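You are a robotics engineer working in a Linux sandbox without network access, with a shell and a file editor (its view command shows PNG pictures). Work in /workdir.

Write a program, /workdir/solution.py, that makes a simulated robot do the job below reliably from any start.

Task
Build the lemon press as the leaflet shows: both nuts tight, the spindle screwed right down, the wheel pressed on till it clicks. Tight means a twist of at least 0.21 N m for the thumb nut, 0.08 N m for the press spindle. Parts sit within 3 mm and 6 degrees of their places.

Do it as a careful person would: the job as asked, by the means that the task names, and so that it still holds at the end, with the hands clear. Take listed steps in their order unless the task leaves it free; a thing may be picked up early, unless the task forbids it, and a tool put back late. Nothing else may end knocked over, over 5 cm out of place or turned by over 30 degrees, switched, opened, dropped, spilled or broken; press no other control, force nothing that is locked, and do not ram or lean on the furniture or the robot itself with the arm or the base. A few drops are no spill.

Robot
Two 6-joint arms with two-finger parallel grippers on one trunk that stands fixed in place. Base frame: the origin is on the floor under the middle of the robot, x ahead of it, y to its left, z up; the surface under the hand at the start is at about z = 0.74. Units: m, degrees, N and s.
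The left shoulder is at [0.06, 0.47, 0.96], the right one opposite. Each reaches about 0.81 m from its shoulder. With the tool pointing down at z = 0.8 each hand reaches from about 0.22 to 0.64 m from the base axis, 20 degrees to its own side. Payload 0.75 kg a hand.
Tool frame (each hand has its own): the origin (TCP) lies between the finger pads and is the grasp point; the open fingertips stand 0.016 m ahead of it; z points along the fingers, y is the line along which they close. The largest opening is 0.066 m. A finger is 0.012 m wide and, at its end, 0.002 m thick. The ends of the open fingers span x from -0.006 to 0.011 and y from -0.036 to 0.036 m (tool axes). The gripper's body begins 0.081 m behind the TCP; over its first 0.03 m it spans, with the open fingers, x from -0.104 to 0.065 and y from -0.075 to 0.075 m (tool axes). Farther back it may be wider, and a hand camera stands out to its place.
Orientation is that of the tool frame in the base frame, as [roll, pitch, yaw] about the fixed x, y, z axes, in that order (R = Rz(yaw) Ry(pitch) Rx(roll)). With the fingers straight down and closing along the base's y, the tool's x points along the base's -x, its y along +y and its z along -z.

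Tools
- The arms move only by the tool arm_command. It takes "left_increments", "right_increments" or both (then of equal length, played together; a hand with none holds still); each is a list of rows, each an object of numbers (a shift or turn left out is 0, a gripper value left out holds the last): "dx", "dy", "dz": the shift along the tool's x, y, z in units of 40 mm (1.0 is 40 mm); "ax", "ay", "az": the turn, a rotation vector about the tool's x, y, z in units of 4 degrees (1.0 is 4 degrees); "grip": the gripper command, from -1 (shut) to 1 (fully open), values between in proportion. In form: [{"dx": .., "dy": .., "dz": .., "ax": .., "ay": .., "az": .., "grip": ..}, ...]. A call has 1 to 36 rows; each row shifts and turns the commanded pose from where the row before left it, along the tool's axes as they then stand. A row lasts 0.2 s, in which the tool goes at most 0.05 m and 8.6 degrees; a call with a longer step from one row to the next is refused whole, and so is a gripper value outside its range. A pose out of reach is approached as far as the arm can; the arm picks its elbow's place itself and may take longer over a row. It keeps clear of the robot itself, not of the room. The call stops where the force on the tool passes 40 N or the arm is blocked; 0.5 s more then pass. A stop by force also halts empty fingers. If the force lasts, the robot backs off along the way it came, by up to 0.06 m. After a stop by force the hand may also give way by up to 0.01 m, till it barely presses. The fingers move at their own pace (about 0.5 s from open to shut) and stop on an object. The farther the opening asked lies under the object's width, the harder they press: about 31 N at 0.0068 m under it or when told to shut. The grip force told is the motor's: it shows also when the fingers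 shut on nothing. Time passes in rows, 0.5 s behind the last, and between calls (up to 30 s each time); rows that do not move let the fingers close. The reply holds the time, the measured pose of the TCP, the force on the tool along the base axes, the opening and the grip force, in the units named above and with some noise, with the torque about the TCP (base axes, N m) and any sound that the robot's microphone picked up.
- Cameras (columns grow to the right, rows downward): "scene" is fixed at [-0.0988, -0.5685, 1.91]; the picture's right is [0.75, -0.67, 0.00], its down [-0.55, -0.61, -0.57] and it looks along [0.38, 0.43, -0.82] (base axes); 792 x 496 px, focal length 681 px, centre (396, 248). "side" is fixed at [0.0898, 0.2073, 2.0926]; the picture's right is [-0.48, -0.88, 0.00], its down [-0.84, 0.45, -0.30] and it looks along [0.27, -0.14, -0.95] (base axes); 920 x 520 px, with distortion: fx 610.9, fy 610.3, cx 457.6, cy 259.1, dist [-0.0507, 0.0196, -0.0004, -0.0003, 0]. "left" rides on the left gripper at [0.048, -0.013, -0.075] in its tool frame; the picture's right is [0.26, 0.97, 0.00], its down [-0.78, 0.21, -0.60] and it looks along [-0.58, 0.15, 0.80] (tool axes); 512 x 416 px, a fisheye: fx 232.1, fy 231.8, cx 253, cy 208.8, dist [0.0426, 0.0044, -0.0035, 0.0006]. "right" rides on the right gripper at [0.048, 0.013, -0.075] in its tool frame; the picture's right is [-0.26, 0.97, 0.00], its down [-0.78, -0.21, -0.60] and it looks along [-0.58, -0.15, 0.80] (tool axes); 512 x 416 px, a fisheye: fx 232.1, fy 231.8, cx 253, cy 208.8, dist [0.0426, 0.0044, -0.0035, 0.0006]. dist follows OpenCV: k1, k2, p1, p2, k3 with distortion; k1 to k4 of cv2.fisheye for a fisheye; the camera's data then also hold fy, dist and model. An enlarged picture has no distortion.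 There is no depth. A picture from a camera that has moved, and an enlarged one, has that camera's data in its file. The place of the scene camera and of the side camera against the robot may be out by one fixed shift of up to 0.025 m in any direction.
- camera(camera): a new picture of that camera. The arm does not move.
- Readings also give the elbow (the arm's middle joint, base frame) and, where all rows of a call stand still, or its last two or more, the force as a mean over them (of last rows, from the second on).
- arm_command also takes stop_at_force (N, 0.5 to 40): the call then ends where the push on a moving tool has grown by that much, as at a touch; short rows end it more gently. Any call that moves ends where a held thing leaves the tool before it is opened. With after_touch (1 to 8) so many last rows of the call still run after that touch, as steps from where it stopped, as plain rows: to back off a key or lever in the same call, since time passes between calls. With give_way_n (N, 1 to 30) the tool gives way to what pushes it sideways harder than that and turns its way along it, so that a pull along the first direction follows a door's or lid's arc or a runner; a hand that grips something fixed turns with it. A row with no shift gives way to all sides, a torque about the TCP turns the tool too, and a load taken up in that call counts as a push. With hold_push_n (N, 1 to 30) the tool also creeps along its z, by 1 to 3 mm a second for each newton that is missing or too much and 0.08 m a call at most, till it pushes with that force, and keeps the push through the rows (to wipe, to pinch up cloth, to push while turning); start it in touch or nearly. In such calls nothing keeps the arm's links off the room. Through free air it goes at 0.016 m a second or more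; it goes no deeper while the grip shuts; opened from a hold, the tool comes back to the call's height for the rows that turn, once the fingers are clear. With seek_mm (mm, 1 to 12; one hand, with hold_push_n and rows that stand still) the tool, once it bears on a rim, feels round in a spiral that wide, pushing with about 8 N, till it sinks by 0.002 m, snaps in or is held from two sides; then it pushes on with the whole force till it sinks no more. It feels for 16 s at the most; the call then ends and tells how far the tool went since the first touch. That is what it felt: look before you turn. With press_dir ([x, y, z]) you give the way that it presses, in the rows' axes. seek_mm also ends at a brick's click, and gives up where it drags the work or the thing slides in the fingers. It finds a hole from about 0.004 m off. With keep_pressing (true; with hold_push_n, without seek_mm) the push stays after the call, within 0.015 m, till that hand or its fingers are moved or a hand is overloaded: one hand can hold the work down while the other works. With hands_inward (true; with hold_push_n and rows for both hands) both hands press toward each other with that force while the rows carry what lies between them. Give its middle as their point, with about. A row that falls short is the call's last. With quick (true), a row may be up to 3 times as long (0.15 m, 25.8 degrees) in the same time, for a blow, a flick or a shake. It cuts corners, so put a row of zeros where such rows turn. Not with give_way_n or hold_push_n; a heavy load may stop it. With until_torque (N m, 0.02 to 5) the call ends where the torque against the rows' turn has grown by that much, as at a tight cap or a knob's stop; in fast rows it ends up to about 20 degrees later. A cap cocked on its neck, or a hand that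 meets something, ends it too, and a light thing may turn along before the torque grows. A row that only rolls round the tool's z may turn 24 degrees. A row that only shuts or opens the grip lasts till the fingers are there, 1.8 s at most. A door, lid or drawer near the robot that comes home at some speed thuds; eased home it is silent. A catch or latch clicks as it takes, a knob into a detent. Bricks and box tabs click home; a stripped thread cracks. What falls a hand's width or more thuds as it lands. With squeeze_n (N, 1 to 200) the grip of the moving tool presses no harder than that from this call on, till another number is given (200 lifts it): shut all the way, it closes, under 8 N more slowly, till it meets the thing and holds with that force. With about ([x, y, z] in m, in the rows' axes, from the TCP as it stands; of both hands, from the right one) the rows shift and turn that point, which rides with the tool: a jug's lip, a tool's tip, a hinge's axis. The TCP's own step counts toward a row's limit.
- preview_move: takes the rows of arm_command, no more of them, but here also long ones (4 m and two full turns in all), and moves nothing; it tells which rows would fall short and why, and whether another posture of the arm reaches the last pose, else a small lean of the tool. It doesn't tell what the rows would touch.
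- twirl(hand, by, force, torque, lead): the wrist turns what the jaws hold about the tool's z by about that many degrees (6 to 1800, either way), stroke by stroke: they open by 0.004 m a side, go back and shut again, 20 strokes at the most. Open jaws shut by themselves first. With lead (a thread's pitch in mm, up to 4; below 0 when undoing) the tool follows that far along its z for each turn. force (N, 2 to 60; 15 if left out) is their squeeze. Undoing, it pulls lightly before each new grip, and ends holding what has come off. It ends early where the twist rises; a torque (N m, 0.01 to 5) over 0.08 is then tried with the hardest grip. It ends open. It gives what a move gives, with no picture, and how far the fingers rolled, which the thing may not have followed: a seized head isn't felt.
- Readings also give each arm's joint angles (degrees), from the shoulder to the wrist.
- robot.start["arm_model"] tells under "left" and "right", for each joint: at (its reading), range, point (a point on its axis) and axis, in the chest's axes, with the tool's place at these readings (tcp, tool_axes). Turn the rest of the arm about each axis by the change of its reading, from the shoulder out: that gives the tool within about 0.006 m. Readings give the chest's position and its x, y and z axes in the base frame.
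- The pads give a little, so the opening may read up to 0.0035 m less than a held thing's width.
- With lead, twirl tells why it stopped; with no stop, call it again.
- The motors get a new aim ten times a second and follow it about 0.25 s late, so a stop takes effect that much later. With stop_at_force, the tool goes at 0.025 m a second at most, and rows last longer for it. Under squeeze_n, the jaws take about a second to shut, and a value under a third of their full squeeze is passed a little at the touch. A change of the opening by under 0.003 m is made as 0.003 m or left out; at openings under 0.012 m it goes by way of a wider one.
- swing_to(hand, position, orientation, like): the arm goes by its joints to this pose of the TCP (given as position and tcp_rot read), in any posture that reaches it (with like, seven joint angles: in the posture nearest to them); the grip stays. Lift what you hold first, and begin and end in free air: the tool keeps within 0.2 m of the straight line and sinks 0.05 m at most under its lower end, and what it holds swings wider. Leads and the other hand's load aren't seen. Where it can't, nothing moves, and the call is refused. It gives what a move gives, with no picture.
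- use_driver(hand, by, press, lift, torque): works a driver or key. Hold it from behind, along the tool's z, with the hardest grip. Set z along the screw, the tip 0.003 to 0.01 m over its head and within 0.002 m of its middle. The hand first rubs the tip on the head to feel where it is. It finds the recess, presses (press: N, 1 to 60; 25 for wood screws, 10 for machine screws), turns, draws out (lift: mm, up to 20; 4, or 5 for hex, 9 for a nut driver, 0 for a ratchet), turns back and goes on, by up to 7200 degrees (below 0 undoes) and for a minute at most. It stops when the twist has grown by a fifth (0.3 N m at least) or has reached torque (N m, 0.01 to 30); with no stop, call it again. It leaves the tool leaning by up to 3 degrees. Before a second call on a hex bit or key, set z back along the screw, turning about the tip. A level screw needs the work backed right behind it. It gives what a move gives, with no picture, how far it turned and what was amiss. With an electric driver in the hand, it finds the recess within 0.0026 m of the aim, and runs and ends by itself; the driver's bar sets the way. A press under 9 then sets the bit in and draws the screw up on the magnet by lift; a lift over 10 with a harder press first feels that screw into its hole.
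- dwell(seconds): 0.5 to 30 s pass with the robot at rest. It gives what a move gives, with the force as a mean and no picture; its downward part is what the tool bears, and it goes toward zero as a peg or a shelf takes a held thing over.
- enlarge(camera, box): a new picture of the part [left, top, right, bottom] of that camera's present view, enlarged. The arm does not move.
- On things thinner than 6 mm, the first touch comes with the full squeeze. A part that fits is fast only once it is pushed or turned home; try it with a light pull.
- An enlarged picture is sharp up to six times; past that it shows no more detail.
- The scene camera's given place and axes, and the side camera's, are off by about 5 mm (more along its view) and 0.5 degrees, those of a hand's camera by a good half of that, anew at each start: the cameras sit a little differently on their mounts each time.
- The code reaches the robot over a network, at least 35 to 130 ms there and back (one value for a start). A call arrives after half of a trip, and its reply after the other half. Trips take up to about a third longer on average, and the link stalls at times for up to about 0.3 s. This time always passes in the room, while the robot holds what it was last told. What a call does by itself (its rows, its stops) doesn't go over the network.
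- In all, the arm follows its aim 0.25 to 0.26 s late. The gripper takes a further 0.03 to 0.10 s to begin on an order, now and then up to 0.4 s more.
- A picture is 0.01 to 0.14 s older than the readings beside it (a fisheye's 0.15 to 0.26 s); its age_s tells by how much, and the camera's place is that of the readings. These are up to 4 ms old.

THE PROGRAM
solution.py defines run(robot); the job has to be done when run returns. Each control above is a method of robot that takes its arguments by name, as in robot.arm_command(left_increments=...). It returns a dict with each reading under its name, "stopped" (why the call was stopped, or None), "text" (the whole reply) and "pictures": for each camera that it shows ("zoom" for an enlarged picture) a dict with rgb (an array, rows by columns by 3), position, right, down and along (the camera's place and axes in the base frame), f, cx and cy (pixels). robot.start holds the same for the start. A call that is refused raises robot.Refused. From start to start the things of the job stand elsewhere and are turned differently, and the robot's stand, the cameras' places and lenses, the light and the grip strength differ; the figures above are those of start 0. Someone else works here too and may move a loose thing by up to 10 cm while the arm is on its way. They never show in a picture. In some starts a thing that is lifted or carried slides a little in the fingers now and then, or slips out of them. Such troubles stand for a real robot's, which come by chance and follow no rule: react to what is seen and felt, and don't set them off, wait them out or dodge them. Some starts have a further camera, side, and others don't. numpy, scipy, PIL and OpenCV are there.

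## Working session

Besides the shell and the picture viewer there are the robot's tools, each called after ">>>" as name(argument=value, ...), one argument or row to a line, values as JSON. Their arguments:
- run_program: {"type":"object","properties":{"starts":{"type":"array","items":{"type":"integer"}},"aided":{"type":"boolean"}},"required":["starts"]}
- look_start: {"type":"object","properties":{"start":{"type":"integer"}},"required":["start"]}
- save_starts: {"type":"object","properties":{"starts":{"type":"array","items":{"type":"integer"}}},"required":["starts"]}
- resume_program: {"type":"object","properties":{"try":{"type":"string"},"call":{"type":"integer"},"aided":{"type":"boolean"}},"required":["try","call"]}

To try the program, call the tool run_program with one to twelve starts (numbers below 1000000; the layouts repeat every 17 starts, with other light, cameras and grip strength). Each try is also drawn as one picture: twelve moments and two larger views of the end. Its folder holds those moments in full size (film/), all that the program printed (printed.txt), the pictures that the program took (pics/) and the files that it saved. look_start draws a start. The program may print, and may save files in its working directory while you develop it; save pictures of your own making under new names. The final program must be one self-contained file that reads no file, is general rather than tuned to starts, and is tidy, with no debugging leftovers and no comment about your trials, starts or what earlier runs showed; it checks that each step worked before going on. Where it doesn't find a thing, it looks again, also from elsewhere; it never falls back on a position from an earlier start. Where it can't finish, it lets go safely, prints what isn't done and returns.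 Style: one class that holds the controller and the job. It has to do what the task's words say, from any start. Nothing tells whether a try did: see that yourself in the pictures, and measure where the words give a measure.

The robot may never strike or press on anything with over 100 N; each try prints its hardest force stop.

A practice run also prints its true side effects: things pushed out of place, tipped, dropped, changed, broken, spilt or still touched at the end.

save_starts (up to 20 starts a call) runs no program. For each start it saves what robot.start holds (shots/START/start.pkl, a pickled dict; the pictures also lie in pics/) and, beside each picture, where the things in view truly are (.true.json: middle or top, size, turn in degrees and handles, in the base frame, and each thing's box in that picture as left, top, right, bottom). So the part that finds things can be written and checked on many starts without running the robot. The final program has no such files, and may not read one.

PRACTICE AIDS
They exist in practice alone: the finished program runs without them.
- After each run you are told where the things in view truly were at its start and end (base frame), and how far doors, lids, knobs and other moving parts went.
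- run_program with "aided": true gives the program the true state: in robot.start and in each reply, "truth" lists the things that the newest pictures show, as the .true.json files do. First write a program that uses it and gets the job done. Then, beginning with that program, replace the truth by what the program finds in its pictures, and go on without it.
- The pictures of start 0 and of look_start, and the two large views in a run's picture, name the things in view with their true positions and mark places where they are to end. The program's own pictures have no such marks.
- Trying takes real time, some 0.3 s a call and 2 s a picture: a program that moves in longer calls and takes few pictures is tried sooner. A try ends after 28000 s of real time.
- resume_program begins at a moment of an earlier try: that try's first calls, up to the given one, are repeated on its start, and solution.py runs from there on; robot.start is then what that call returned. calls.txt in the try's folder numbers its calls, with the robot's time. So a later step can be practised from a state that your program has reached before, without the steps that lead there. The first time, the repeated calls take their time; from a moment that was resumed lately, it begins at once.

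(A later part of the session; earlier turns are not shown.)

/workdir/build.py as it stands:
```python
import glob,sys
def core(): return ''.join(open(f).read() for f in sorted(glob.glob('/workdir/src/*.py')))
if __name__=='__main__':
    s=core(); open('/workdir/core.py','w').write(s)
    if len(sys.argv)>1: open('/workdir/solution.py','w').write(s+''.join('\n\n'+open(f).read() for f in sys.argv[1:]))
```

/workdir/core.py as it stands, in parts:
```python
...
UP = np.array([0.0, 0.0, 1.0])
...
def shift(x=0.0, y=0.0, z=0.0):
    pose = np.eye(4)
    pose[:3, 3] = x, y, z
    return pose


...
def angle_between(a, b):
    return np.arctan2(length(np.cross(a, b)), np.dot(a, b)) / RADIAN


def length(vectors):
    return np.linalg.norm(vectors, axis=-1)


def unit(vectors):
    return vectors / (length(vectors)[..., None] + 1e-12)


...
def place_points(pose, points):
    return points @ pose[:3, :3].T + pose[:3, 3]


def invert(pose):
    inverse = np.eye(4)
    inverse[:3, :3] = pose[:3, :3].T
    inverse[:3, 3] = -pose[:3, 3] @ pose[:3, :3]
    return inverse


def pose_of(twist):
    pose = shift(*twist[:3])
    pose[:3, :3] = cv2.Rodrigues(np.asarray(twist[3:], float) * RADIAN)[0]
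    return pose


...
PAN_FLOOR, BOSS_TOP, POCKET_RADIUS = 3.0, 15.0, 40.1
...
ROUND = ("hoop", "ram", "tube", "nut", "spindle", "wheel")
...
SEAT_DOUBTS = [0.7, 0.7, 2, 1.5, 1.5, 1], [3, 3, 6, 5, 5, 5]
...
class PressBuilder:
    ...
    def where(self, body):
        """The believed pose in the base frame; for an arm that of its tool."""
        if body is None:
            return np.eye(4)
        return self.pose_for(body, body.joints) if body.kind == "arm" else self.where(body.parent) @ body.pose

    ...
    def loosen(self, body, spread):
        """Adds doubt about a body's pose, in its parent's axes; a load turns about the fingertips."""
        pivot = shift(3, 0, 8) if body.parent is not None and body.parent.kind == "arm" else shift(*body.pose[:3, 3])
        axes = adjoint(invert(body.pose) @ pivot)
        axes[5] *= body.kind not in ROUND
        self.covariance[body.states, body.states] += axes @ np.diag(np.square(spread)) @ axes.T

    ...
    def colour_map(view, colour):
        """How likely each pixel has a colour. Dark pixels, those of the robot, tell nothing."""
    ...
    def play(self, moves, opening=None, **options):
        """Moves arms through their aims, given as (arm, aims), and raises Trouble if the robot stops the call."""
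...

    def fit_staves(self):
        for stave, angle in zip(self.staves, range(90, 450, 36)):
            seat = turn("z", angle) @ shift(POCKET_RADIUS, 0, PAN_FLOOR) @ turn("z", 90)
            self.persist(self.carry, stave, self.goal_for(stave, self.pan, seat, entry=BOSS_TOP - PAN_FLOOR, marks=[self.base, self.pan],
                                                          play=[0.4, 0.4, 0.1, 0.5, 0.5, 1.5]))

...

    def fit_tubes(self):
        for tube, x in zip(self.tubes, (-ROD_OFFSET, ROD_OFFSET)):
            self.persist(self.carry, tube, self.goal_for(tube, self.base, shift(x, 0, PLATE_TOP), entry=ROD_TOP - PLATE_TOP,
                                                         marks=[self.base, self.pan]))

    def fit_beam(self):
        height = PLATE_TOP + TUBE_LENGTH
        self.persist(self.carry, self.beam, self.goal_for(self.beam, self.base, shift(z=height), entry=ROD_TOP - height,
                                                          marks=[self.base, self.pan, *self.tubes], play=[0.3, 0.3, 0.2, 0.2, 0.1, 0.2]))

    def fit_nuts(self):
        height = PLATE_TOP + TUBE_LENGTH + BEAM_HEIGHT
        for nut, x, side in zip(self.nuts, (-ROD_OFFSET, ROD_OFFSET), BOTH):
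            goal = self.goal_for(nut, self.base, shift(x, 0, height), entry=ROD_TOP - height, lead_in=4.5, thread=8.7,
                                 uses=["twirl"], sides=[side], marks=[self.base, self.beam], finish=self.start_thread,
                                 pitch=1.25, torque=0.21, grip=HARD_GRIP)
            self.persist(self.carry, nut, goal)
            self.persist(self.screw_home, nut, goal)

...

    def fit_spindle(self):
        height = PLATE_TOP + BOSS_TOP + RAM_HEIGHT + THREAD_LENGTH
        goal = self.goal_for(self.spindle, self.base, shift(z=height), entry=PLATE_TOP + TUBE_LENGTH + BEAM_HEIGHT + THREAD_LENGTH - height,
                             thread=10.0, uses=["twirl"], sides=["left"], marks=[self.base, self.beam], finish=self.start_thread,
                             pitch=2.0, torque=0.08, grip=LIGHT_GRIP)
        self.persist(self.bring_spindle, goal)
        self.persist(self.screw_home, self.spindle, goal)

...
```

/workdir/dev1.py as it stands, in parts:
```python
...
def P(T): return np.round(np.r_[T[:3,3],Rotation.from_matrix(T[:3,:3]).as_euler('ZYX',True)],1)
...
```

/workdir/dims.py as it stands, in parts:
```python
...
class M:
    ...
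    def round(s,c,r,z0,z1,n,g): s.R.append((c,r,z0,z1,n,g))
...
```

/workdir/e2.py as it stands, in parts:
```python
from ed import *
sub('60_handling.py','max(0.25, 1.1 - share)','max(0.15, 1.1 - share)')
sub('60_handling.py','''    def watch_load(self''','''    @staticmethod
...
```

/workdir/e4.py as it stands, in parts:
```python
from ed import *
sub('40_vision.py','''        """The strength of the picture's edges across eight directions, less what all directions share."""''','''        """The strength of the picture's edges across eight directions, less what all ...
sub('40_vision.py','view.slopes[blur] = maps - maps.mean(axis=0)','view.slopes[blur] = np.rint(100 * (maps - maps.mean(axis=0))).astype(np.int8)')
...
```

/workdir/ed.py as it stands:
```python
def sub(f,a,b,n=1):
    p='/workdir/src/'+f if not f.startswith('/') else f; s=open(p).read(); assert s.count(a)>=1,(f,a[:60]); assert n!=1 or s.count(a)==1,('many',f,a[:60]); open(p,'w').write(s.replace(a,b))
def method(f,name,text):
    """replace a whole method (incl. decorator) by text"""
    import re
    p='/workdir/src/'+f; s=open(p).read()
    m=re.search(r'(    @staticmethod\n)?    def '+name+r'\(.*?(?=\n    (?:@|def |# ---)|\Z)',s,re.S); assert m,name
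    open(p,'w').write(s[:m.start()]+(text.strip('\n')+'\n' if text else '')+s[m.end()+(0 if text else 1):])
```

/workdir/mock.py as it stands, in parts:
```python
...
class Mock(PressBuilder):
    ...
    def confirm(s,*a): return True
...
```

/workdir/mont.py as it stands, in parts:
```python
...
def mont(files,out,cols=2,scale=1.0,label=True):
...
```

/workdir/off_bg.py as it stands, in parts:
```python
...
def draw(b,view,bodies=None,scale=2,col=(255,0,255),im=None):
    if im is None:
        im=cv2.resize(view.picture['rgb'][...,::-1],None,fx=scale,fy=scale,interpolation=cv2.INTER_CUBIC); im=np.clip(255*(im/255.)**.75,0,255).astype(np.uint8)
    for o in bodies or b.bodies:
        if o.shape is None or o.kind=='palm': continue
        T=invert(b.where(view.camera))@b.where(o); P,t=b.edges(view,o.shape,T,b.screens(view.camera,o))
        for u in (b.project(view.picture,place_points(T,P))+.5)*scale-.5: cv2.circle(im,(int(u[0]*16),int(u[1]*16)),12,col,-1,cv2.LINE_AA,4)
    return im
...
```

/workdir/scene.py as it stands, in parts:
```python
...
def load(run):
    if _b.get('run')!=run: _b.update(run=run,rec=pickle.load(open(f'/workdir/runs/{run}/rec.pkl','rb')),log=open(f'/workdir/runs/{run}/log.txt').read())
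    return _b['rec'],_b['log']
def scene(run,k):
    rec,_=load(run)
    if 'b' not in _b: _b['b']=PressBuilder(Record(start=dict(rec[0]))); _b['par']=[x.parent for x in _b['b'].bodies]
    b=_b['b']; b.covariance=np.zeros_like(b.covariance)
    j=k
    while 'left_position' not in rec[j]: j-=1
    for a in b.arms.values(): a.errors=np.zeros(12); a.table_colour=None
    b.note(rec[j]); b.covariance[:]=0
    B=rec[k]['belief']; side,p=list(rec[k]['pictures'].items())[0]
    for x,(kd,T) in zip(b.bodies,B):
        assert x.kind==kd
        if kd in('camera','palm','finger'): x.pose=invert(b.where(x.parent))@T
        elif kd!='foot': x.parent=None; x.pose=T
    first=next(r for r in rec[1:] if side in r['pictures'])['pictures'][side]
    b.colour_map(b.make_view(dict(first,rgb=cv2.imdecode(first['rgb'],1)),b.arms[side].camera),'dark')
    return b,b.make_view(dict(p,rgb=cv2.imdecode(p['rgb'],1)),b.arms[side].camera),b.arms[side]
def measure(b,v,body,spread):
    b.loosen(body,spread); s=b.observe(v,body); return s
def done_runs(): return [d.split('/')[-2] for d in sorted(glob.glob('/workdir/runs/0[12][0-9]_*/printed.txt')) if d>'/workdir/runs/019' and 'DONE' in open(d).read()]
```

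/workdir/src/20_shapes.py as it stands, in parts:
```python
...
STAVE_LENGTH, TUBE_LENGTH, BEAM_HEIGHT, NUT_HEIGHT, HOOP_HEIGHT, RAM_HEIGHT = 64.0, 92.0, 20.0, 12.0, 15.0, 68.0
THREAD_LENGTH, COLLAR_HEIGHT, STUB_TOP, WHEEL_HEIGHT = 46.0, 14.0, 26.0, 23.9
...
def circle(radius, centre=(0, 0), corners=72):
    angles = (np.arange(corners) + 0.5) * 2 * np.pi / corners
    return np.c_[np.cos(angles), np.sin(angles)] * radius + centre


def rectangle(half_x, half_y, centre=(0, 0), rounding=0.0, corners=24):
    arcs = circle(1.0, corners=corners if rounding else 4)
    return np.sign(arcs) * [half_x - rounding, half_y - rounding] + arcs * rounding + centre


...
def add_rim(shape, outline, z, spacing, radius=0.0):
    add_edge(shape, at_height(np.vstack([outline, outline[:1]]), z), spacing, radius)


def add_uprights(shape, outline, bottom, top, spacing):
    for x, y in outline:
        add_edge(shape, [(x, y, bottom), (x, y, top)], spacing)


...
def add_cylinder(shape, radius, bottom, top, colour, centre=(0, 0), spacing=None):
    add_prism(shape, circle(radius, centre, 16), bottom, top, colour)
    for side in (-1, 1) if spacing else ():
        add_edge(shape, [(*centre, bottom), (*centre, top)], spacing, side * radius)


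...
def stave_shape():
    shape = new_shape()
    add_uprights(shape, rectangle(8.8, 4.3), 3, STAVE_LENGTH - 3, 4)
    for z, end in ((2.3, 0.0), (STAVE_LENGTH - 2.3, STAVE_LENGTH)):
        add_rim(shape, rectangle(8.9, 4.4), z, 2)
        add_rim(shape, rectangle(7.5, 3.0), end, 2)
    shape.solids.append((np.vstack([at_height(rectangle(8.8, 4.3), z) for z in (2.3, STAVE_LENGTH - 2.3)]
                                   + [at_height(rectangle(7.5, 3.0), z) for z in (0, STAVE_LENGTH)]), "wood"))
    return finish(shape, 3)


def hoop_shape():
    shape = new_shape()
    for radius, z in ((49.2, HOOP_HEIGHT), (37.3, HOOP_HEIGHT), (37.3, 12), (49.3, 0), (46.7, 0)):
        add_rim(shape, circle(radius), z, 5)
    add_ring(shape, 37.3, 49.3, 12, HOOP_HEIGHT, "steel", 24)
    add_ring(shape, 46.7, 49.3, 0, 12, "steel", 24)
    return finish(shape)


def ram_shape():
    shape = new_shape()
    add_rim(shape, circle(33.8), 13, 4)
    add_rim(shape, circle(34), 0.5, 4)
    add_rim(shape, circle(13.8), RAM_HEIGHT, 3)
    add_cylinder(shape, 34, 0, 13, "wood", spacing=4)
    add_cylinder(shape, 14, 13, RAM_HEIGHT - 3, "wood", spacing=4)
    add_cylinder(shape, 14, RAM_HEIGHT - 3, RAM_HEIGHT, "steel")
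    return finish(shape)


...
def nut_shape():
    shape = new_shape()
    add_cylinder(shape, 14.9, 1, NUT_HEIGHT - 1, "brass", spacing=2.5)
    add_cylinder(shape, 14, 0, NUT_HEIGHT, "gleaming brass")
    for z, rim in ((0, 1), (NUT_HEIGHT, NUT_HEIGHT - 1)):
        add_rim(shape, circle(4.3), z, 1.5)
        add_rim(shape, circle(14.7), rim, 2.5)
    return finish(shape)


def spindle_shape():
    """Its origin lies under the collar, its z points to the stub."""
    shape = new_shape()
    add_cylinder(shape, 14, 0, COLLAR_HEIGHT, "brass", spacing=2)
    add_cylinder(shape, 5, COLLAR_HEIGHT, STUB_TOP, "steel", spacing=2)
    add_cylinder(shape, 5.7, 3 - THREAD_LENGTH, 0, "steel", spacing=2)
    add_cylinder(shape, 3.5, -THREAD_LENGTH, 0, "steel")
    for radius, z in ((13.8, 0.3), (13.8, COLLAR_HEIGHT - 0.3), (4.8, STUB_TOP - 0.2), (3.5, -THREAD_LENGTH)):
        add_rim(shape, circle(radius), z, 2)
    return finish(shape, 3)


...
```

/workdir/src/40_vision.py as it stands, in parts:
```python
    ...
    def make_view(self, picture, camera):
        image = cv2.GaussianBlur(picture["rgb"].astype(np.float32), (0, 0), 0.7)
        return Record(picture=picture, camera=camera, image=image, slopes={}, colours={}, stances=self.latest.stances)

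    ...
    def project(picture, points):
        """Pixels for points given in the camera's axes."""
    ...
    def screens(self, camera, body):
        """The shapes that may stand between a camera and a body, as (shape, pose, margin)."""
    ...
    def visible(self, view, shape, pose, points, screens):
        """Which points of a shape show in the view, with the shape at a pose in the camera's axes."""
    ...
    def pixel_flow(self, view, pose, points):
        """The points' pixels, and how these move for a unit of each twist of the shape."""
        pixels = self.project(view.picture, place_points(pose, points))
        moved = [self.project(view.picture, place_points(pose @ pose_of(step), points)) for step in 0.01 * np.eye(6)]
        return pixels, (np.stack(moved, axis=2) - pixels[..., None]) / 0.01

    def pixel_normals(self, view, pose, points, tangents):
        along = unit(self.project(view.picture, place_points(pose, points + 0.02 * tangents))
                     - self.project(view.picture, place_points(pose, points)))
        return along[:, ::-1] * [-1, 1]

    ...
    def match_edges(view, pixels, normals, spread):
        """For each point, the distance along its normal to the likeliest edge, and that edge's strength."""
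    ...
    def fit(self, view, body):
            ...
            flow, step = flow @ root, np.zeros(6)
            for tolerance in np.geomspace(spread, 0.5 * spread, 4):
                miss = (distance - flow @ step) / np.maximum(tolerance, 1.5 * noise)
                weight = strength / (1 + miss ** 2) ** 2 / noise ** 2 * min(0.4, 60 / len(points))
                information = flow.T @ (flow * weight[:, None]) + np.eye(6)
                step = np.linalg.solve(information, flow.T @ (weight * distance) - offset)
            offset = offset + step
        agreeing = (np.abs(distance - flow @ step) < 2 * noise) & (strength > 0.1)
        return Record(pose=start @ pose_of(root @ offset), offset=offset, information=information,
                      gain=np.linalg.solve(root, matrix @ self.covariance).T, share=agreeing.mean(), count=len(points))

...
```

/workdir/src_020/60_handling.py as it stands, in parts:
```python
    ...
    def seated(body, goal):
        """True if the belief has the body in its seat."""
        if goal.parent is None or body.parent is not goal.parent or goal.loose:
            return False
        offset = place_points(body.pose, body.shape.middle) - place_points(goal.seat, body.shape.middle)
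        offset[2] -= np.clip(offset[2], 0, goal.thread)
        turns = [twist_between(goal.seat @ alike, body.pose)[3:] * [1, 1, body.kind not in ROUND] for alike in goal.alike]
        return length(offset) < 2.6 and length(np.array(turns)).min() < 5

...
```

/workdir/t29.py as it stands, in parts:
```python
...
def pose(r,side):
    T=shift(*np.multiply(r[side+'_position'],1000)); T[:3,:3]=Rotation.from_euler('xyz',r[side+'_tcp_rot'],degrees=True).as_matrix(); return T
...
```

```bash
cd /workdir && export OMP_NUM_THREADS=1 && sed -n '/===== fit_ram/,$p' runs/020_start33/log.txt | cut -c1-170 | sed -n '1,200p' | grep -n "45[5-9]\|46[0-9]\|TROUBLE" | head -50; cat > t51.py <<'EOF'
from scene import *
ims=[]
for k in (460,463,465,467):
    try: b,v,arm=scene('020_start33',k)
    except Exception as e: print(k,e); continue
    b.ram.pose=b.where(b.pan)@shift(z=BOSS_TOP)
    c=b.project(v.picture,(invert(b.where(arm.camera))@b.where(b.ram)@shift(z=40))[:3,3]).astype(int); x,y=np.clip(c-[70,70],0,[372,276])*3
    ims.append(draw(b,v,[b.ram],scale=3,col=(0,255,0))[y:y+420,x:x+420])
    ims.append(cv2.cvtColor(cv2.resize(np.uint8(255*b.colour_map(v,'dark')),None,fx=3,fy=3),8)[y:y+420,x:x+420])
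mont(ims,'v/a.png',4,1)
EOF
python3 t51.py
```

```text
27: [457] lower L -> 2.13 miss [ 0.5 -1.4  2.1] n4 
28: [458] set_grip L ->  open 37.8 f 0.0 
29: [459 t706]> check_seat L ram .
30:  [460] confirm base -> True [ 0.2  0.5  1.1  0.1 -0.1 -0. ] [0.96, [0.74, 0.77, 0.56]] 
31:  [460] confirm pan -> True [ 0.1 -0.1  0.2 -0.   0.   0. ] [0.65, [0.69, 0.76, 0.1]] 
32:  [460] confirm hoop -> True [-0.3 -0.1 -0.2  0.   0.  -0. ] [0.82, [0.81, 0.89, 0.13]] 
33:  [460] confirm ram -> False [0. 0. 0. 0. 0. 0.] [0.52, 0.49] 
34:  TROUBLE check_seat the ram is not where it was put
35:[460 t706]> recover
36: [460 t706]> search ram
37:  [460 t706]> look_round [331.5  16.5 770. ]
38:   [462] travel L -> None miss [ 0.2  0.1 -2.1] n2 
39:   [464] travel L -> None miss [-0.8  0.7 -1.9] n1 
40:   [466] travel L -> None miss [ 0.5 -1.7  4. ] n1 
41:  [467] confirm base -> True [ 0.1  0.1  0.4  0.  -0.  -0. ] [0.93, [0.92, 0.7, 0.69]] 
42:  [467] confirm base -> True [-0.2 -0.1  0.1  0.   0.1  0.1] [0.87, [0.84, 0.71, 0.66]] 
43:  [467] confirm base -> True [ 0.3  0.5  0.2  0.  -0.1  0. ] [0.84, [0.9, 0.79, 0.69]] 
44:  [467] confirm ram -> True [-2.2 -1.2  5.8 -1.4  4.1  0. ] [0.47, 0.57, [0.67, 0.65, 0.0]] 
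45:  [467] confirm ram -> True [ 1.4  2.1 -2.9  2.1 -0.7  0. ] [0.6, [0.68, 0.54, 0.0], 0.6] 
46:  [467] confirm ram -> False [0. 0. 0. 0. 0. 0.] [0.53, 0.54] 
47:[467] plan ram -> <left cost 0.14 tilt 4/0 carry>  
48:[467 t719]> pick L ram .
49: [467 t719]> close_in L ram .
50:  [468] travel L -> None miss [-0.7  0.8 -0.5] n1 
51:  [469] confirm base -> True [-0.2 -0.  -0.7 -0.   0.1 -0.1] [0.92, [0.75, 0.73, 0.59]] 
52:  [469] confirm ram -> False [0. 0. 0. 0. 0. 0.] [0.48] 
53:  TROUBLE close_in the ram is not where it was
54:[469 t724]> recover
55: [469 t724]> search ram
56:  [469 t724]> look_round [330.1  19.1 770. ]
74:  TROUBLE close_in the ram is not where it was
119:  TROUBLE search the ram cannot be found
```

View /workdir/v/a.png

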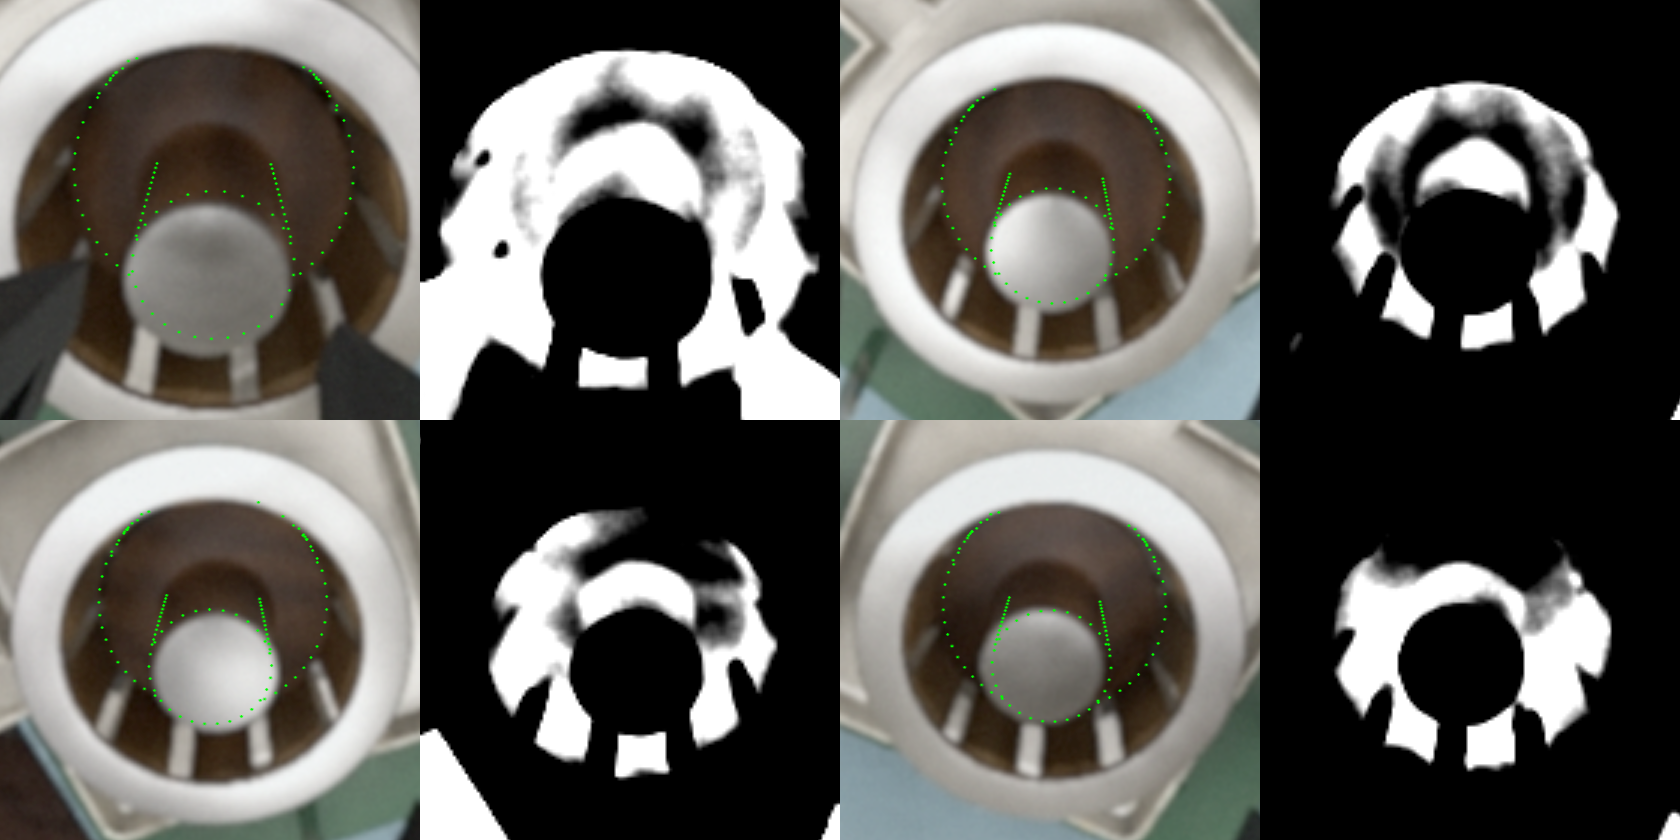

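```bash
cd /workdir && export OMP_NUM_THREADS=1 && cat > t52.py <<'EOF'
from scene import *
runs=[d.split('/')[-2] for d in sorted(glob.glob('/workdir/runs/0[12][0-9]_*/printed.txt')) if d>'/workdir/runs/019']
for run in runs:
    rec,L=load(run)
    if '===== fit_ram' not in L: continue
    part=L.split('===== fit_ram')[1].split('=====')[0]; hp=L.split('===== fit_hoop')[1].split('=====')[0]
    m=re.findall(r'check_seat . ram.*\n *\[(\d+)\]',part); e=int(re.findall(r'\[(\d+)\] confirm hoop',hp)[-1]); line=run
    for tag,k in [('full',int(x)) for x in m[:1]]+[('empty',e)]+([('full',k) for k in (463,465,467,469)] if run=='020_start33' else []):
        b,v,arm=scene(run,k); b.ram.parent=b.pan; b.ram.pose=shift(z=BOSS_TOP); b.loosen(b.ram,[.9,.9,.4,.2,.2,0]); sh=[]
        o=PressBuilder.observe; b.observe=lambda v,x:(sh.append(round(float(o(b,v,x)),2)),sh[-1])[1]
        r=b.confirm(v,b.ram,*SEAT_DOUBTS); del b.observe
        line+=f' | {tag} {r} {sh} {(b.ram.pose@shift(z=34))[:3,3]-[0,0,49]} {angle_between(b.ram.pose[:3,2],UP):.1f}'
    print(line)
EOF
python3 t52.py; python3 - <<'EOF'
from ed import *
sub('40_vision.py','''        return Record(pose=start @ pose_of(root @ offset), offset=offset, information=information,
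                      gain=np.linalg.solve(root, matrix @ self.covariance).T, share=agreeing.mean(), count=len(points))''','''        lit = self.colour_map(view, "dark")[tuple(np.int32(pixels[:, ::-1] + 0.5).clip(0, np.subtract(view.image.shape[:2], 1)).T)] < 0.5
        return Record(pose=start @ pose_of(root @ offset), offset=offset, information=information,
                      gain=np.linalg.solve(root, matrix @ self.covariance).T,
                      share=agreeing.sum() / max(np.sum(agreeing | lit), 0.6 * len(points)))''')
EOF
grep -n "\.count" src/*.py mock.py; echo; python3 t52.py
```

```text
019_start17 | full True [0.76] [ 0.78 -0.22  1.79] 0.6 | empty False [0.44, 0.51] [0. 0. 0.] 0.0
019_start18 | full True [0.74, 0.66] [0.84 0.61 1.37] 0.5 | empty False [0.47, 0.44] [0. 0. 0.] 0.0
019_start19 | full True [0.81] [1.19 0.48 0.81] 0.4 | empty False [0.47, 0.55] [0. 0. 0.] 0.0
019_start20 | full True [0.63, 0.63] [1.51 0.17 0.24] 0.8 | empty False [0.5, 0.55] [0. 0. 0.] 0.0
019_start22 | full True [0.64, 0.65] [ 0.34 -0.25  0.9 ] 0.9 | empty False [0.47, 0.54] [0. 0. 0.] 0.0
019_start23 | full True [0.74, 0.74] [0.87 0.69 2.33] 0.1 | empty False [0.0, 0.49] [0. 0. 0.] 0.0
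019_start26 | full True [0.66, 0.62] [-0.67 -0.47  1.08] 0.9 | empty False [0.43, 0.51] [0. 0. 0.] 0.0
019_start27 | empty False [0.59, 0.59] [0. 0. 0.] 0.0
019_start28 | full True [0.64, 0.65] [ 1.39 -0.2   1.4 ] 1.1 | empty False [0.52, 0.56] [0. 0. 0.] 0.0
019_start31 | full True [0.79] [0.3  0.27 1.79] 0.3 | empty False [0.49, 0.61] [0. 0. 0.] 0.0
020_start29 | full True [0.64, 0.69] [1.54 0.21 0.33] 0.4 | empty False [0.0, 0.48] [0. 0. 0.] 0.0
020_start32 | full True [0.68, 0.69] [-0.79  0.23  3.03] 2.6 | empty False [0.0, 0.63] [0. 0. 0.] 0.0
020_start33 | full True [0.54, 0.59] [-0.84 -1.57  6.22] 3.9 | empty False [0.0, 0.56] [0. 0. 0.] 0.0 | full False [0.48, 0.54] [0. 0. 0.] 0.0 | full True [0.51, 0.56] [-0.77  0.92  2.29] 3.2 | full False [0.56, 0.54] [0. 0. 0.] 0.0 | full False [0.49, 0.48] [0. 0. 0.] 0.0
020_start38 | full True [0.58, 0.63] [ 0.7  -0.38  1.95] 1.2 | empty False [0.55, 0.53] [0. 0. 0.] 0.0
020_start40 | full True [0.78] [-0.01 -0.41  1.5 ] 0.5 | empty False [0.48, 0.47] [0. 0. 0.] 0.0
020_start41 | full True [0.81] [0.9  0.53 1.7 ] 0.2 | empty False [0.48, 0.54] [0. 0. 0.] 0.0
020_start42 | full True [0.61, 0.63] [ 0.32 -0.42  2.23] 1.5 | empty False [0.42, 0.69] [0. 0. 0.] 0.0
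020_start44 | full True [0.88] [ 0.41  1.33 -0.83] 0.1 | empty False [0.0, 0.55] [0. 0. 0.] 0.0
020_start45 | full True [0.59, 0.52] [ 0.32 -0.37  2.03] 0.6 | empty False [0.48, 0.5] [0. 0. 0.] 0.0
020_start47 | full True [0.66, 0.72] [ 0.64 -1.49  1.88] 1.9 | empty False [0.42, 0.65] [0. 0. 0.] 0.0
src/50_motion.py:29:        for count in itertools.count(1):
src/70_job.py:53:        if body.parent is None and self.count_sightings(views, self.sight, body) > 1:
src/70_job.py:58:                if not self.count_sightings(views, self.sight, self.root_of(parent)):
src/70_job.py:60:                if self.count_sightings(views, self.confirm, body, *SEAT_DOUBTS) > 1:

019_start17 | full True [0.87] [ 0.78 -0.22  1.79] 0.6 | empty False [0.46, 0.52] [0. 0. 0.] 0.0
019_start18 | full True [0.85] [0.84 0.61 1.37] 0.5 | empty False [0.47, 0.45] [0. 0. 0.] 0.0
019_start19 | full True [0.9] [1.19 0.48 0.81] 0.4 | empty False [0.48, 0.57] [0. 0. 0.] 0.0
019_start20 | full True [0.79] [1.51 0.17 0.24] 0.8 | empty False [0.5, 0.56] [0. 0. 0.] 0.0
019_start22 | full True [0.84] [ 0.34 -0.25  0.9 ] 0.9 | empty False [0.47, 0.56] [0. 0. 0.] 0.0
019_start23 | full True [0.93] [0.87 0.69 2.33] 0.1 | empty False [0.0, 0.51] [0. 0. 0.] 0.0
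019_start26 | full True [0.86] [-0.67 -0.47  1.08] 0.9 | empty False [0.45, 0.53] [0. 0. 0.] 0.0
019_start27 | empty False [0.6, 0.61] [0. 0. 0.] 0.0
019_start28 | full True [0.82] [ 1.39 -0.2   1.4 ] 1.1 | empty False [0.52, 0.58] [0. 0. 0.] 0.0
019_start31 | full True [0.97] [0.3  0.27 1.79] 0.3 | empty False [0.5, 0.63] [0. 0. 0.] 0.0
020_start29 | full True [0.8] [1.54 0.21 0.33] 0.4 | empty False [0.0, 0.48] [0. 0. 0.] 0.0
020_start32 | full True [0.88] [-0.79  0.23  3.03] 2.6 | empty False [0.41, 0.63] [0. 0. 0.] 0.0
020_start33 | full True [0.9] [1.34 0.16 3.47] 1.0 | empty False [0.0, 0.57] [0. 0. 0.] 0.0 | full True [0.75, 0.66] [1.16 0.26 0.96] 0.8 | full True [0.69, 0.77] [0.19 0.28 0.78] 2.3 | full True [0.77] [2.42 0.23 3.06] 0.1 | full True [0.8] [ 0.63 -0.37  1.8 ] 1.5
020_start38 | full True [0.87] [ 0.7  -0.38  1.95] 1.2 | empty False [0.55, 0.54] [0. 0. 0.] 0.0
020_start40 | full True [0.88] [-0.01 -0.41  1.5 ] 0.5 | empty False [0.48, 0.47] [0. 0. 0.] 0.0
020_start41 | full True [0.95] [0.9  0.53 1.7 ] 0.2 | empty False [0.48, 0.54] [0. 0. 0.] 0.0
020_start42 | full True [0.8] [ 0.32 -0.42  2.23] 1.5 | empty False [0.43, 0.7] [0. 0. 0.] 0.0
020_start44 | full True [0.92] [ 0.41  1.33 -0.83] 0.1 | empty False [0.0, 0.55] [0. 0. 0.] 0.0
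020_start45 | full True [0.81] [ 0.32 -0.37  2.03] 0.6 | empty False [0.49, 0.5] [0. 0. 0.] 0.0
020_start47 | full True [0.86] [ 0.64 -1.49  1.88] 1.9 | empty False [0.43, 0.68] [0. 0. 0.] 0.0
```

```bash
cd /workdir && export OMP_NUM_THREADS=1 && cat > t53.py <<'EOF'
# collect views per kind
from scene import *
runs=done_runs(); out={}
idx=dict(pan=['fit_pan'],stave=['fit_staves'],hoop=['fit_hoop'],ram=['fit_ram'],tube=['fit_tubes'],beam=['fit_beam'],nut=['fit_nuts'],spindle=['fit_spindle'])
rng=np.random.default_rng(0)
for run in runs:
    rec,L=load(run)
    for kind,(step,) in idx.items():
        part=L.split('===== '+step)[1].split('=====')[0]
        ks=list(dict.fromkeys(int(k) for k in re.findall(r'\[(\d+)\] confirm '+kind+' -> True',part) if 'belief' in rec[int(k)]))
        if len(ks)>12: ks=sorted(rng.choice(ks,12,replace=False))
        for k in ks:
            b,v,arm=scene(run,k); tool=b.where(arm)
            cands=[x for x in b.bodies if x.kind==kind]
            body=min(cands,key=lambda x:length(place_points(invert(tool)@b.where(x),x.shape.skin[::7])-[0,0,25]).min())
            d=length(place_points(invert(tool)@b.where(body),body.shape.skin)-[3,0,10]).min()
            W=b.where(body); rel=invert(b.where(b.base))@W
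            held=arm.opening<{'pan':6,'stave':12,'hoop':15,'ram':31,'tube':21,'beam':33,'nut':33,'spindle':31}[kind] and d<9
            on_base=abs(rel[0,3])<115 and abs(rel[1,3])<83 and W[2,3]>748
            if kind=='spindle' and not held and not on_base and W[2,3]>770: continue
            tag='held' if held else 'seat' if on_base else 'table'
            if tag=='seat':
                b0=b.where(b.base)
                if measure(b,v,b.base,[1,1,1,.15,.15,.3])<.6: continue
                W=b.where(b.base)@invert(b0)@W
            cam=b.where(arm.camera); scr=[(b.bodies.index(next(x for x in b.bodies if x.shape is s)),invert(cam)@T,m) for s,T,m in b.screens(arm.camera,body)]
            pic=dict(v.picture); pic['rgb']=rec[k]['pictures'][arm.side]['rgb']
            out.setdefault(kind,[]).append(dict(run=run,k=k,tag=tag,pic=pic,T=invert(cam)@W,up=W[2,:3],scr=scr,side=arm.side))
for kind in out: pickle.dump(out[kind],open(f'v/views_{kind}.pkl','wb')); print(kind,[sum(o['tag']==t for o in out[kind]) for t in('table','held','seat')])
EOF
time python3 t53.py
cat > t54.py <<'EOF'
from scene import *
import sys
kind=sys.argv[1]; V=pickle.load(open(f'v/views_{kind}.pkl','rb'))
b,_,_=scene(V[0]['run'],V[0]['k']); b.where=lambda x:np.eye(4)
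G=[];desc={}; ae=core.add_edge
def spy(shape,corners,spacing,radius=0.):
    n=len(shape.radii); ae(shape,corners,spacing,radius); c=np.asarray(corners,float)
    key=('bar',abs(radius)) if radius else ('rim',round(c[0,2],1),round(float(np.ptp(c[:,:2],axis=0).max()/2),1 if kind!='pan' else -1)) if np.ptp(c[:,2])==0 and len(c)>4 else ('other',)
    g=desc.setdefault(key,len(desc)); G.extend([g]*(len(shape.radii)-n))
core.add_edge=spy; sh=getattr(core,kind+'_shape')(); core.add_edge=ae; G=np.array(G); keys=list(desc)
out=np.cross(sh.tangents,UP); names=[];D=[]
for g,key in enumerate(keys):
    m=(G==g)[:,None]
    if key[0]=='bar': names.append(f'bar{key[1]}'); D.append(np.c_[0*out,m*np.sign(sh.radii)])
    elif key[0]=='rim': names+= [f'r({key[2]}@{key[1]})','z']; D+=[np.c_[m*out,0*m],np.c_[m*UP,0*m]]
    elif kind in('stave','beam'): names.append('upr'); D.append(np.c_[m*np.sign(sh.points)*[1,1,0],0*m])
D=np.array(D,float); p=np.zeros(len(D))
def model(p,eye):
    X=np.c_[sh.points,sh.radii]+np.tensordot(p,D,1); P,r=X[:,:3],X[:,3:]
    a=np.cross(sh.tangents,eye-P); s=np.clip(r/length(a)[:,None],-1,1)
    return P+r*(np.sqrt(1-s**2)*unit(a)+s*np.cross(unit(a),sh.tangents))
for o in V:
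    o['pic']['rgb']=cv2.imdecode(o['pic']['rgb'],1); o['x']=np.zeros(6); o['scr']=[(b.bodies[i].shape,T,m) for i,T,m in o['scr']]
    A=np.array([unit(np.cross(o['up'],[.3,.9,.1])),[0,0,0],o['up']]); A[1]=np.cross(A[2],A[0]); A=np.kron(np.eye(2),A)
    sd=np.array([2,2,2,3,3,3] if o['tag']=='held' else [2,2,2 if o['tag']=='seat' and kind in('nut','spindle') else .8 if o['tag']=='table' else .4,.4,.4,3])
    o['I']=A.T@np.diag(1/sd**2.)@A+np.diag([0,0,0,0,0,1e4*(kind in ROUND)]); o['A']=A
for it,spread in enumerate([3,2,1.5,1.5,1.2,1.2,1.2]):
    H=np.eye(len(p))/.4**2; g=-p/.4**2; back=[]; R=[]
    for o in V:
        T=o['T']@pose_of(o['x']); eye=invert(T)[:3,3]; P=model(p,eye); v=b.make_view(o['pic'],None); t=sh.tangents
        ok=length(np.cross(unit(P-eye),t))>.15; ok[ok]=b.visible(v,sh,T,model(0*p,eye)[ok],o['scr'])
        if ok.sum()<25: back.append(None); continue
        px,flow=b.pixel_flow(v,T,P[ok]); n=b.pixel_normals(v,T,P[ok],t[ok]); dist,st=b.match_edges(v,px,n,spread)
        A=np.einsum('ni,nij->nj',n,flow)
        Bm=np.stack([((b.project(v.picture,place_points(T,model(p+.01*e,eye)[ok]))-px)*n).sum(1)/.01 for e in np.eye(len(p))],1)
        w=st/(1+(dist/(.7*spread))**2)**2/.5**2*.3
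        K=np.linalg.inv(A.T@(A*w[:,None])+o['I']); gx=A.T@(w*dist)-o['I']@o['x']; Hxp=A.T@(Bm*w[:,None])
        H+=Bm.T@(Bm*w[:,None])-Hxp.T@K@Hxp; g+=Bm.T@(w*dist)-Hxp.T@K@gx; back.append((K,gx,Hxp)); R.append(np.c_[G[ok],dist,st])
    dp=np.linalg.solve(H,g)*(it>1); p=p+dp
    for o,k in zip(V,back):
        if k: o['x']=o['x']+k[0]@(k[1]-k[2]@dp)
    R=np.vstack(R)
    if it in(1,6):
        print('  ',' '.join(f'{tag}{np.mean([o["A"]@o["x"] for o in V if o["tag"]==tag],0)[2]:+.2f}' for tag in('table','held','seat')),[f'{(R[:,0]==k).sum()}:{np.mean((np.abs(R[R[:,0]==k,1])<.7)&(R[R[:,0]==k,2]>.1)):.2f}' for k in range(len(keys)) if (R[:,0]==k).any()])
print(kind,' '.join(f'{n}{x:+.2f}' +('?' if s>.15 else '') for n,x,s in zip(names,p,np.sqrt(np.diag(np.linalg.inv(H))))))
EOF
for k in ram nut spindle tube stave hoop beam pan; do python3 t54.py $k; done
```

```text
Traceback (most recent call last):
  File "/workdir/t53.py", line 26, in <module>
    cam=b.where(arm.camera); scr=[(b.bodies.index(next(x for x in b.bodies if x.shape is s)),invert(cam)@T,m) for s,T,m in b.screens(arm.camera,body)]
                                   ~~~~~~~~~~~~~~^^^^^^^^^^^^^^^^^^^^^^^^^^^^^^^^^^^^^^^^^^^
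ValueError: The truth value of an array with more than one element is ambiguous. Use a.any() or a.all()

real	0m1.987s
user	0m1.416s
sys	0m0.245s
Traceback (most recent call last):
  File "/workdir/t54.py", line 3, in <module>
    kind=sys.argv[1]; V=pickle.load(open(f'v/views_{kind}.pkl','rb'))
                                    ~~~~^^^^^^^^^^^^^^^^^^^^^^^^^^^^
FileNotFoundError: [Errno 2] No such file or directory: 'v/views_ram.pkl'
Traceback (most recent call last):
  File "/workdir/t54.py", line 3, in <module>
    kind=sys.argv[1]; V=pickle.load(open(f'v/views_{kind}.pkl','rb'))
                                    ~~~~^^^^^^^^^^^^^^^^^^^^^^^^^^^^
FileNotFoundError: [Errno 2] No such file or directory: 'v/views_nut.pkl'
Traceback (most recent call last):
  File "/workdir/t54.py", line 3, in <module>
    kind=sys.argv[1]; V=pickle.load(open(f'v/views_{kind}.pkl','rb'))
                                    ~~~~^^^^^^^^^^^^^^^^^^^^^^^^^^^^
FileNotFoundError: [Errno 2] No such file or directory: 'v/views_spindle.pkl'
Traceback (most recent call last):
  File "/workdir/t54.py", line 3, in <module>
    kind=sys.argv[1]; V=pickle.load(open(f'v/views_{kind}.pkl','rb'))
                                    ~~~~^^^^^^^^^^^^^^^^^^^^^^^^^^^^
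FileNotFoundError: [Errno 2] No such file or directory: 'v/views_tube.pkl'
Traceback (most recent call last):
  File "/workdir/t54.py", line 3, in <module>
    kind=sys.argv[1]; V=pickle.load(open(f'v/views_{kind}.pkl','rb'))
                                    ~~~~^^^^^^^^^^^^^^^^^^^^^^^^^^^^
FileNotFoundError: [Errno 2] No such file or directory: 'v/views_stave.pkl'
Traceback (most recent call last):
  File "/workdir/t54.py", line 3, in <module>
    kind=sys.argv[1]; V=pickle.load(open(f'v/views_{kind}.pkl','rb'))
                                    ~~~~^^^^^^^^^^^^^^^^^^^^^^^^^^^^
FileNotFoundError: [Errno 2] No such file or directory: 'v/views_hoop.pkl'
Traceback (most recent call last):
  File "/workdir/t54.py", line 3, in <module>
    kind=sys.argv[1]; V=pickle.load(open(f'v/views_{kind}.pkl','rb'))
                                    ~~~~^^^^^^^^^^^^^^^^^^^^^^^^^^^^
FileNotFoundError: [Errno 2] No such file or directory: 'v/views_beam.pkl'
Traceback (most recent call last):
  File "/workdir/t54.py", line 3, in <module>
    kind=sys.argv[1]; V=pickle.load(open(f'v/views_{kind}.pkl','rb'))
                                    ~~~~^^^^^^^^^^^^^^^^^^^^^^^^^^^^
FileNotFoundError: [Errno 2] No such file or directory: 'v/views_pan.pkl'
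```

```bash
cd /workdir && export OMP_NUM_THREADS=1 && sed -i 's/b.bodies.index(next(x for x in b.bodies if x.shape is s))/next(i for i,x in enumerate(b.bodies) if x.shape is s)/' t53.py && time python3 t53.py && (for k in ram nut spindle tube; do python3 t54.py $k; done > v/o1.txt & for k in stave hoop beam pan; do python3 t54.py $k; done > v/o2.txt; wait; cat v/o1.txt v/o2.txt)
```

```text
pan [40, 73, 16]
stave [57, 116, 19]
hoop [32, 64, 16]
ram [41, 36, 45]
tube [58, 105, 29]
beam [34, 62, 27]
nut [18, 79, 82]
spindle [25, 94, 56]
   table+0.05 held-0.14 seat+0.11 ['4426:0.62', '1957:0.59', '3536:0.65', '623:0.67', '2535:0.49']
   table-0.06 held-0.22 seat+0.02 ['4438:0.68', '1966:0.69', '3532:0.78', '623:0.76', '2543:0.53']
ram r(33.8@13.0)+0.18 z-0.13? r(34.0@0.5)+0.10 z+0.31? r(13.8@68.0)+0.05 z-0.37 bar34+0.08 bar14+0.08
   table-0.18 held+0.23 seat-1.35 ['1099:0.55', '2782:0.71', '3222:0.71', '6216:0.56']
   table+0.26 held+0.78 seat-0.99 ['1111:0.62', '2789:0.81', '3222:0.92', '6242:0.78']
nut bar14.9+0.15 r(4.3@0.0)+0.00? z+0.00? r(14.7@1.0)+0.25 z+0.57? r(4.3@12.0)+0.01 z-0.62? r(14.7@11.0)-0.39 z+0.42?
   table-0.84 held-0.14 seat-0.75 ['1906:0.61', '2084:0.50', '2294:0.44', '3327:0.55', '6499:0.47', '2597:0.34', '244:0.20']
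   table-0.44 held+0.62 seat-0.05 ['1923:0.67', '2084:0.57', '2238:0.70', '3320:0.61', '6588:0.60', '2596:0.37', '243:0.42']
spindle bar14-0.10 bar5-0.02 bar5.7+0.31 r(13.8@0.3)-0.10 z+0.19 r(13.8@13.7)-0.36 z+0.29 r(4.8@25.8)-0.21 z+0.21 r(3.5@-46.0)-0.45 z+0.61?
   table-0.11 held+0.09 seat-0.05 ['7889:0.83', '2622:0.76', '5214:0.81', '2556:0.90']
   table+0.01 held+0.13 seat-0.04 ['7891:0.85', '2754:0.78', '5209:0.86', '2556:0.96']
tube bar9-0.02 r(9.0@0.0)+0.02 z-0.22? r(9.0@92.0)+0.06 z-0.10 r(4.4@0.0)+0.00? z+0.00? r(4.4@92.0)-0.08 z-0.06
   table+0.54 held+0.34 seat+0.17 ['6116:0.72', '1631:0.66', '15:0.80', '3295:0.59', '3727:0.61']
   table+0.04 held-0.21 seat+0.02 ['5930:0.79', '1645:0.75', '15:1.00', '3028:0.72', '3724:0.66']
stave upr+0.12 r(8.9@2.3)+0.15 z+0.38? r(7.5@0.0)+0.16? z-0.07? r(8.9@61.7)+0.20 z-0.26? r(7.5@64.0)-0.05 z-0.06?
   table-0.56 held+0.12 seat+0.08 ['4851:0.69', '3177:0.65', '2434:0.58', '1759:0.47', '559:0.22']
   table-0.35 held+0.35 seat+0.12 ['4841:0.84', '3192:0.79', '2429:0.62', '1765:0.54', '578:0.43']
hoop r(49.2@15.0)-0.21 z+0.23? r(37.3@15.0)-0.01 z-0.36? r(37.3@12.0)-0.09 z+0.19? r(49.3@0.0)-0.13 z-1.08? r(46.7@0.0)+0.12? z+1.03?
   table+0.27 held-0.00 seat-0.12 ['375:0.93', '2547:0.85', '11812:0.90', '1655:0.85', '2583:0.93']
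   table+0.38 held+0.07 seat-0.11 ['375:0.95', '2561:0.89', '11808:0.91', '1654:0.93', '2583:0.94']
beam upr+0.07 r(108.0@0.0)+0.10 z+0.29? r(4.6@0.0)+0.00? z+0.00? r(6.6@0.0)+0.00? z+0.00? r(108.0@20.0)-0.05 z+0.03 r(4.6@20.0)-0.36 z+0.02 r(6.6@20.0)+0.03 z-0.06
   table+0.11 held-0.00 seat+0.34 ['6575:0.53', '439:0.36', '4240:0.88', '11816:0.75', '1059:0.80']
   table-0.09 held-0.16 seat+0.24 ['6575:0.62', '438:0.37', '4245:0.94', '11833:0.83', '1058:0.88']
pan r(70.0@19.5)+0.33 z-0.31 r(70.0@0.7)+0.16 z+0.07? r(10.0@15.0)+0.06 z-0.04 r(0.0@15.0)+0.08 z-0.02
real	2m57.025s
user	2m55.916s
sys	0m0.952s
```

```bash
cd /workdir && export OMP_NUM_THREADS=1 && python3 - <<'EOF'
from ed import *
sub('20_shapes.py','''    add_rim(shape, circle(33.8), 13, 4)
    add_rim(shape, circle(34), 0.5, 4)
    add_rim(shape, circle(13.8), RAM_HEIGHT, 3)''','''    add_rim(shape, circle(33.95), 12.9, 4)
    add_rim(shape, circle(34.05), 0.7, 4)
    add_rim(shape, circle(13.85), RAM_HEIGHT - 0.35, 3)''')
sub('20_shapes.py','''    add_cylinder(shape, 14.9, 1, NUT_HEIGHT - 1, "brass", spacing=2.5)
    add_cylinder(shape, 14, 0, NUT_HEIGHT, "gleaming brass")
    for z, rim in ((0, 1), (NUT_HEIGHT, NUT_HEIGHT - 1)):
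        add_rim(shape, circle(4.3), z, 1.5)
        add_rim(shape, circle(14.7), rim, 2.5)''','''    add_cylinder(shape, 15, 1.3, NUT_HEIGHT - 1.3, "brass", spacing=2.5)
    add_cylinder(shape, 14, 0, NUT_HEIGHT, "gleaming brass")
    for radius, z, spacing in ((14.95, 1.4, 2.5), (14.35, NUT_HEIGHT - 0.5, 2.5), (4.3, NUT_HEIGHT - 0.5, 1.5)):
        add_rim(shape, circle(radius), z, spacing)''')
sub('20_shapes.py','''    add_cylinder(shape, 5.7, 3 - THREAD_LENGTH, 0, "steel", spacing=2)''','''    add_cylinder(shape, 6, 3 - THREAD_LENGTH, 0, "steel", spacing=2)''')
sub('20_shapes.py','''((13.8, 0.3), (13.8, COLLAR_HEIGHT - 0.3), (4.8, STUB_TOP - 0.2), (3.5, -THREAD_LENGTH))''','''((13.7, 0.5), (13.5, COLLAR_HEIGHT - 0.1), (4.6, STUB_TOP), (3.2, 0.4 - THREAD_LENGTH))''')
sub('20_shapes.py','''    add_uprights(shape, rectangle(8.8, 4.3), 3, STAVE_LENGTH - 3, 4)''','''    add_uprights(shape, rectangle(8.9, 4.4), 3, STAVE_LENGTH - 3, 4)''')
sub('20_shapes.py','''        add_rim(shape, rectangle(8.9, 4.4), z, 2)''','''        add_rim(shape, rectangle(9.05, 4.55), z, 2)''')
sub('20_shapes.py','''((49.2, HOOP_HEIGHT), (37.3, HOOP_HEIGHT), (37.3, 12), (49.3, 0), (46.7, 0))''','''((49.05, HOOP_HEIGHT), (37.3, HOOP_HEIGHT - 0.3), (37.25, 12.1), (49.2, -0.5), (46.8, 0.5))''')
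sub('60_handling.py','return length(offset) < 2.6 and','return length(offset) < 2.2 + goal.play[0] and')
EOF
python3 build.py; grep -n "nut" src/20_shapes.py | head; sed -n '/===== fit_nuts/,$p' runs/020_start32/log.txt | cut -c1-170 | sed -n '1,40p'
```

```text
219:def nut_shape():
281:ROUND = ("hoop", "ram", "tube", "nut", "spindle", "wheel")
286:            "hoop": [(UPRIGHT, 0)], "nut": [(UPRIGHT, 0)], "wheel": [(UPRIGHT, 0)], "beam": [(UPRIGHT, 180)],
===== fit_nuts 619 t 875.4 real 1461 cpu 173
[619] plan nut -> <left cost 0.42 tilt 0/0 twirl>  cpu0.8
[619 t875]> pick L nut .
 [621] travel R -> None miss [0.4 0.5 2.6] n2 
 [621 t882]> close_in L nut .
  [622] travel L -> None miss [-2.8  0.8  1. ] n1 
  [623] confirm nut -> True [ 0.2 -1.4 -0.3 -0.   0.  -0. ] [0.91, [0.98, 0.91, 0.77]] 
  [625] confirm nut -> True [-0.3 -0.2  0.  -0.   0.  -0. ] [0.94, [0.97, 0.91, 0.69]] 
  [625] settle L -> None miss [-1.7  1.3  0.8] n0 
  [627] settle L -> None miss [ 0.5 -0.5 -0.7] n1 
  [628] set_grip L ->  open 28.6 f 33.0 
 [630] confirm nut -> True [ 0.2 -0.2  0.5 -0.1 -0.2 -0. ] [0.92, [0.97, 0.9, 0.72]] 
[630] plan nut -> <left cost 0.20 tilt 0/0 twirl>  
TROUBLE travel the arm was stopped: stopped in row 6 (left hand): the held thing left the tool; the commanded pose is now the measured one
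[631 t896]> recover
 [632 t896]> search nut
  [632 t896]> look_round [372.4 336.4 770. ]
   [634] travel L -> None miss [ 1.4 -0.5  2.6] n2 
   [636] travel L -> None miss [ 1.1 -0.4  1.1] n1 
   [638] travel L -> None miss [ 0.3  0.1 -0.2] n1 
  [639] confirm nut -> False [0. 0. 0. 0. 0. 0.] [0.0, 0.0] 
  [639] confirm nut -> False [0. 0. 0. 0. 0. 0.] [0.4, 0.41] 
  [639] confirm nut -> False [0. 0. 0. 0. 0. 0.] [0.0, 0.0] 
  [639] find nut -> False [    0.     0. -5000.     0.     0.     0.] cpu0.8
  [640] travel L -> None miss [-1.9 -0.4 -1.9] n1 
  [642] travel L -> None miss [-0.4 -0.3 -1.3] n1 
  [644] travel L -> None miss [ 0.2 -0.5 -0.8] n1 
  [646] travel L -> None miss [-0.9  0.7 -1.3] n1 
  [648] travel L -> None miss [-0.6 -0.7 -0.8] n1 
  [650] travel L -> None miss [-0.4  0.7 -1. ] n1 
  [652] travel L -> None miss [-0.4  1.2 -2.4] n1 
  [654] travel L -> None miss [ 0.1 -0.4  1.3] n1 
  [656] travel R -> None miss [-0.8 -0.8  3. ] n2 
  [658] travel R -> None miss [ 0.5 -0.7  1.6] n1 
  [660] travel R -> None miss [ 1.1  0.6 -0.9] n1 
  [662] travel R -> None miss [ 1.4 -0.   1.3] n1 
  [664] travel R -> None miss [-0.8 -0.2 -0.7] n1 
  [666] travel R -> None miss [0.1 0.2 0.7] n1 
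  [668] travel R -> None miss [-0.3 -0.7 -0.6] n1 
  [669] find nut -> False [    0.     0. -5000.     0.     0.     0.] cpu3.8
```

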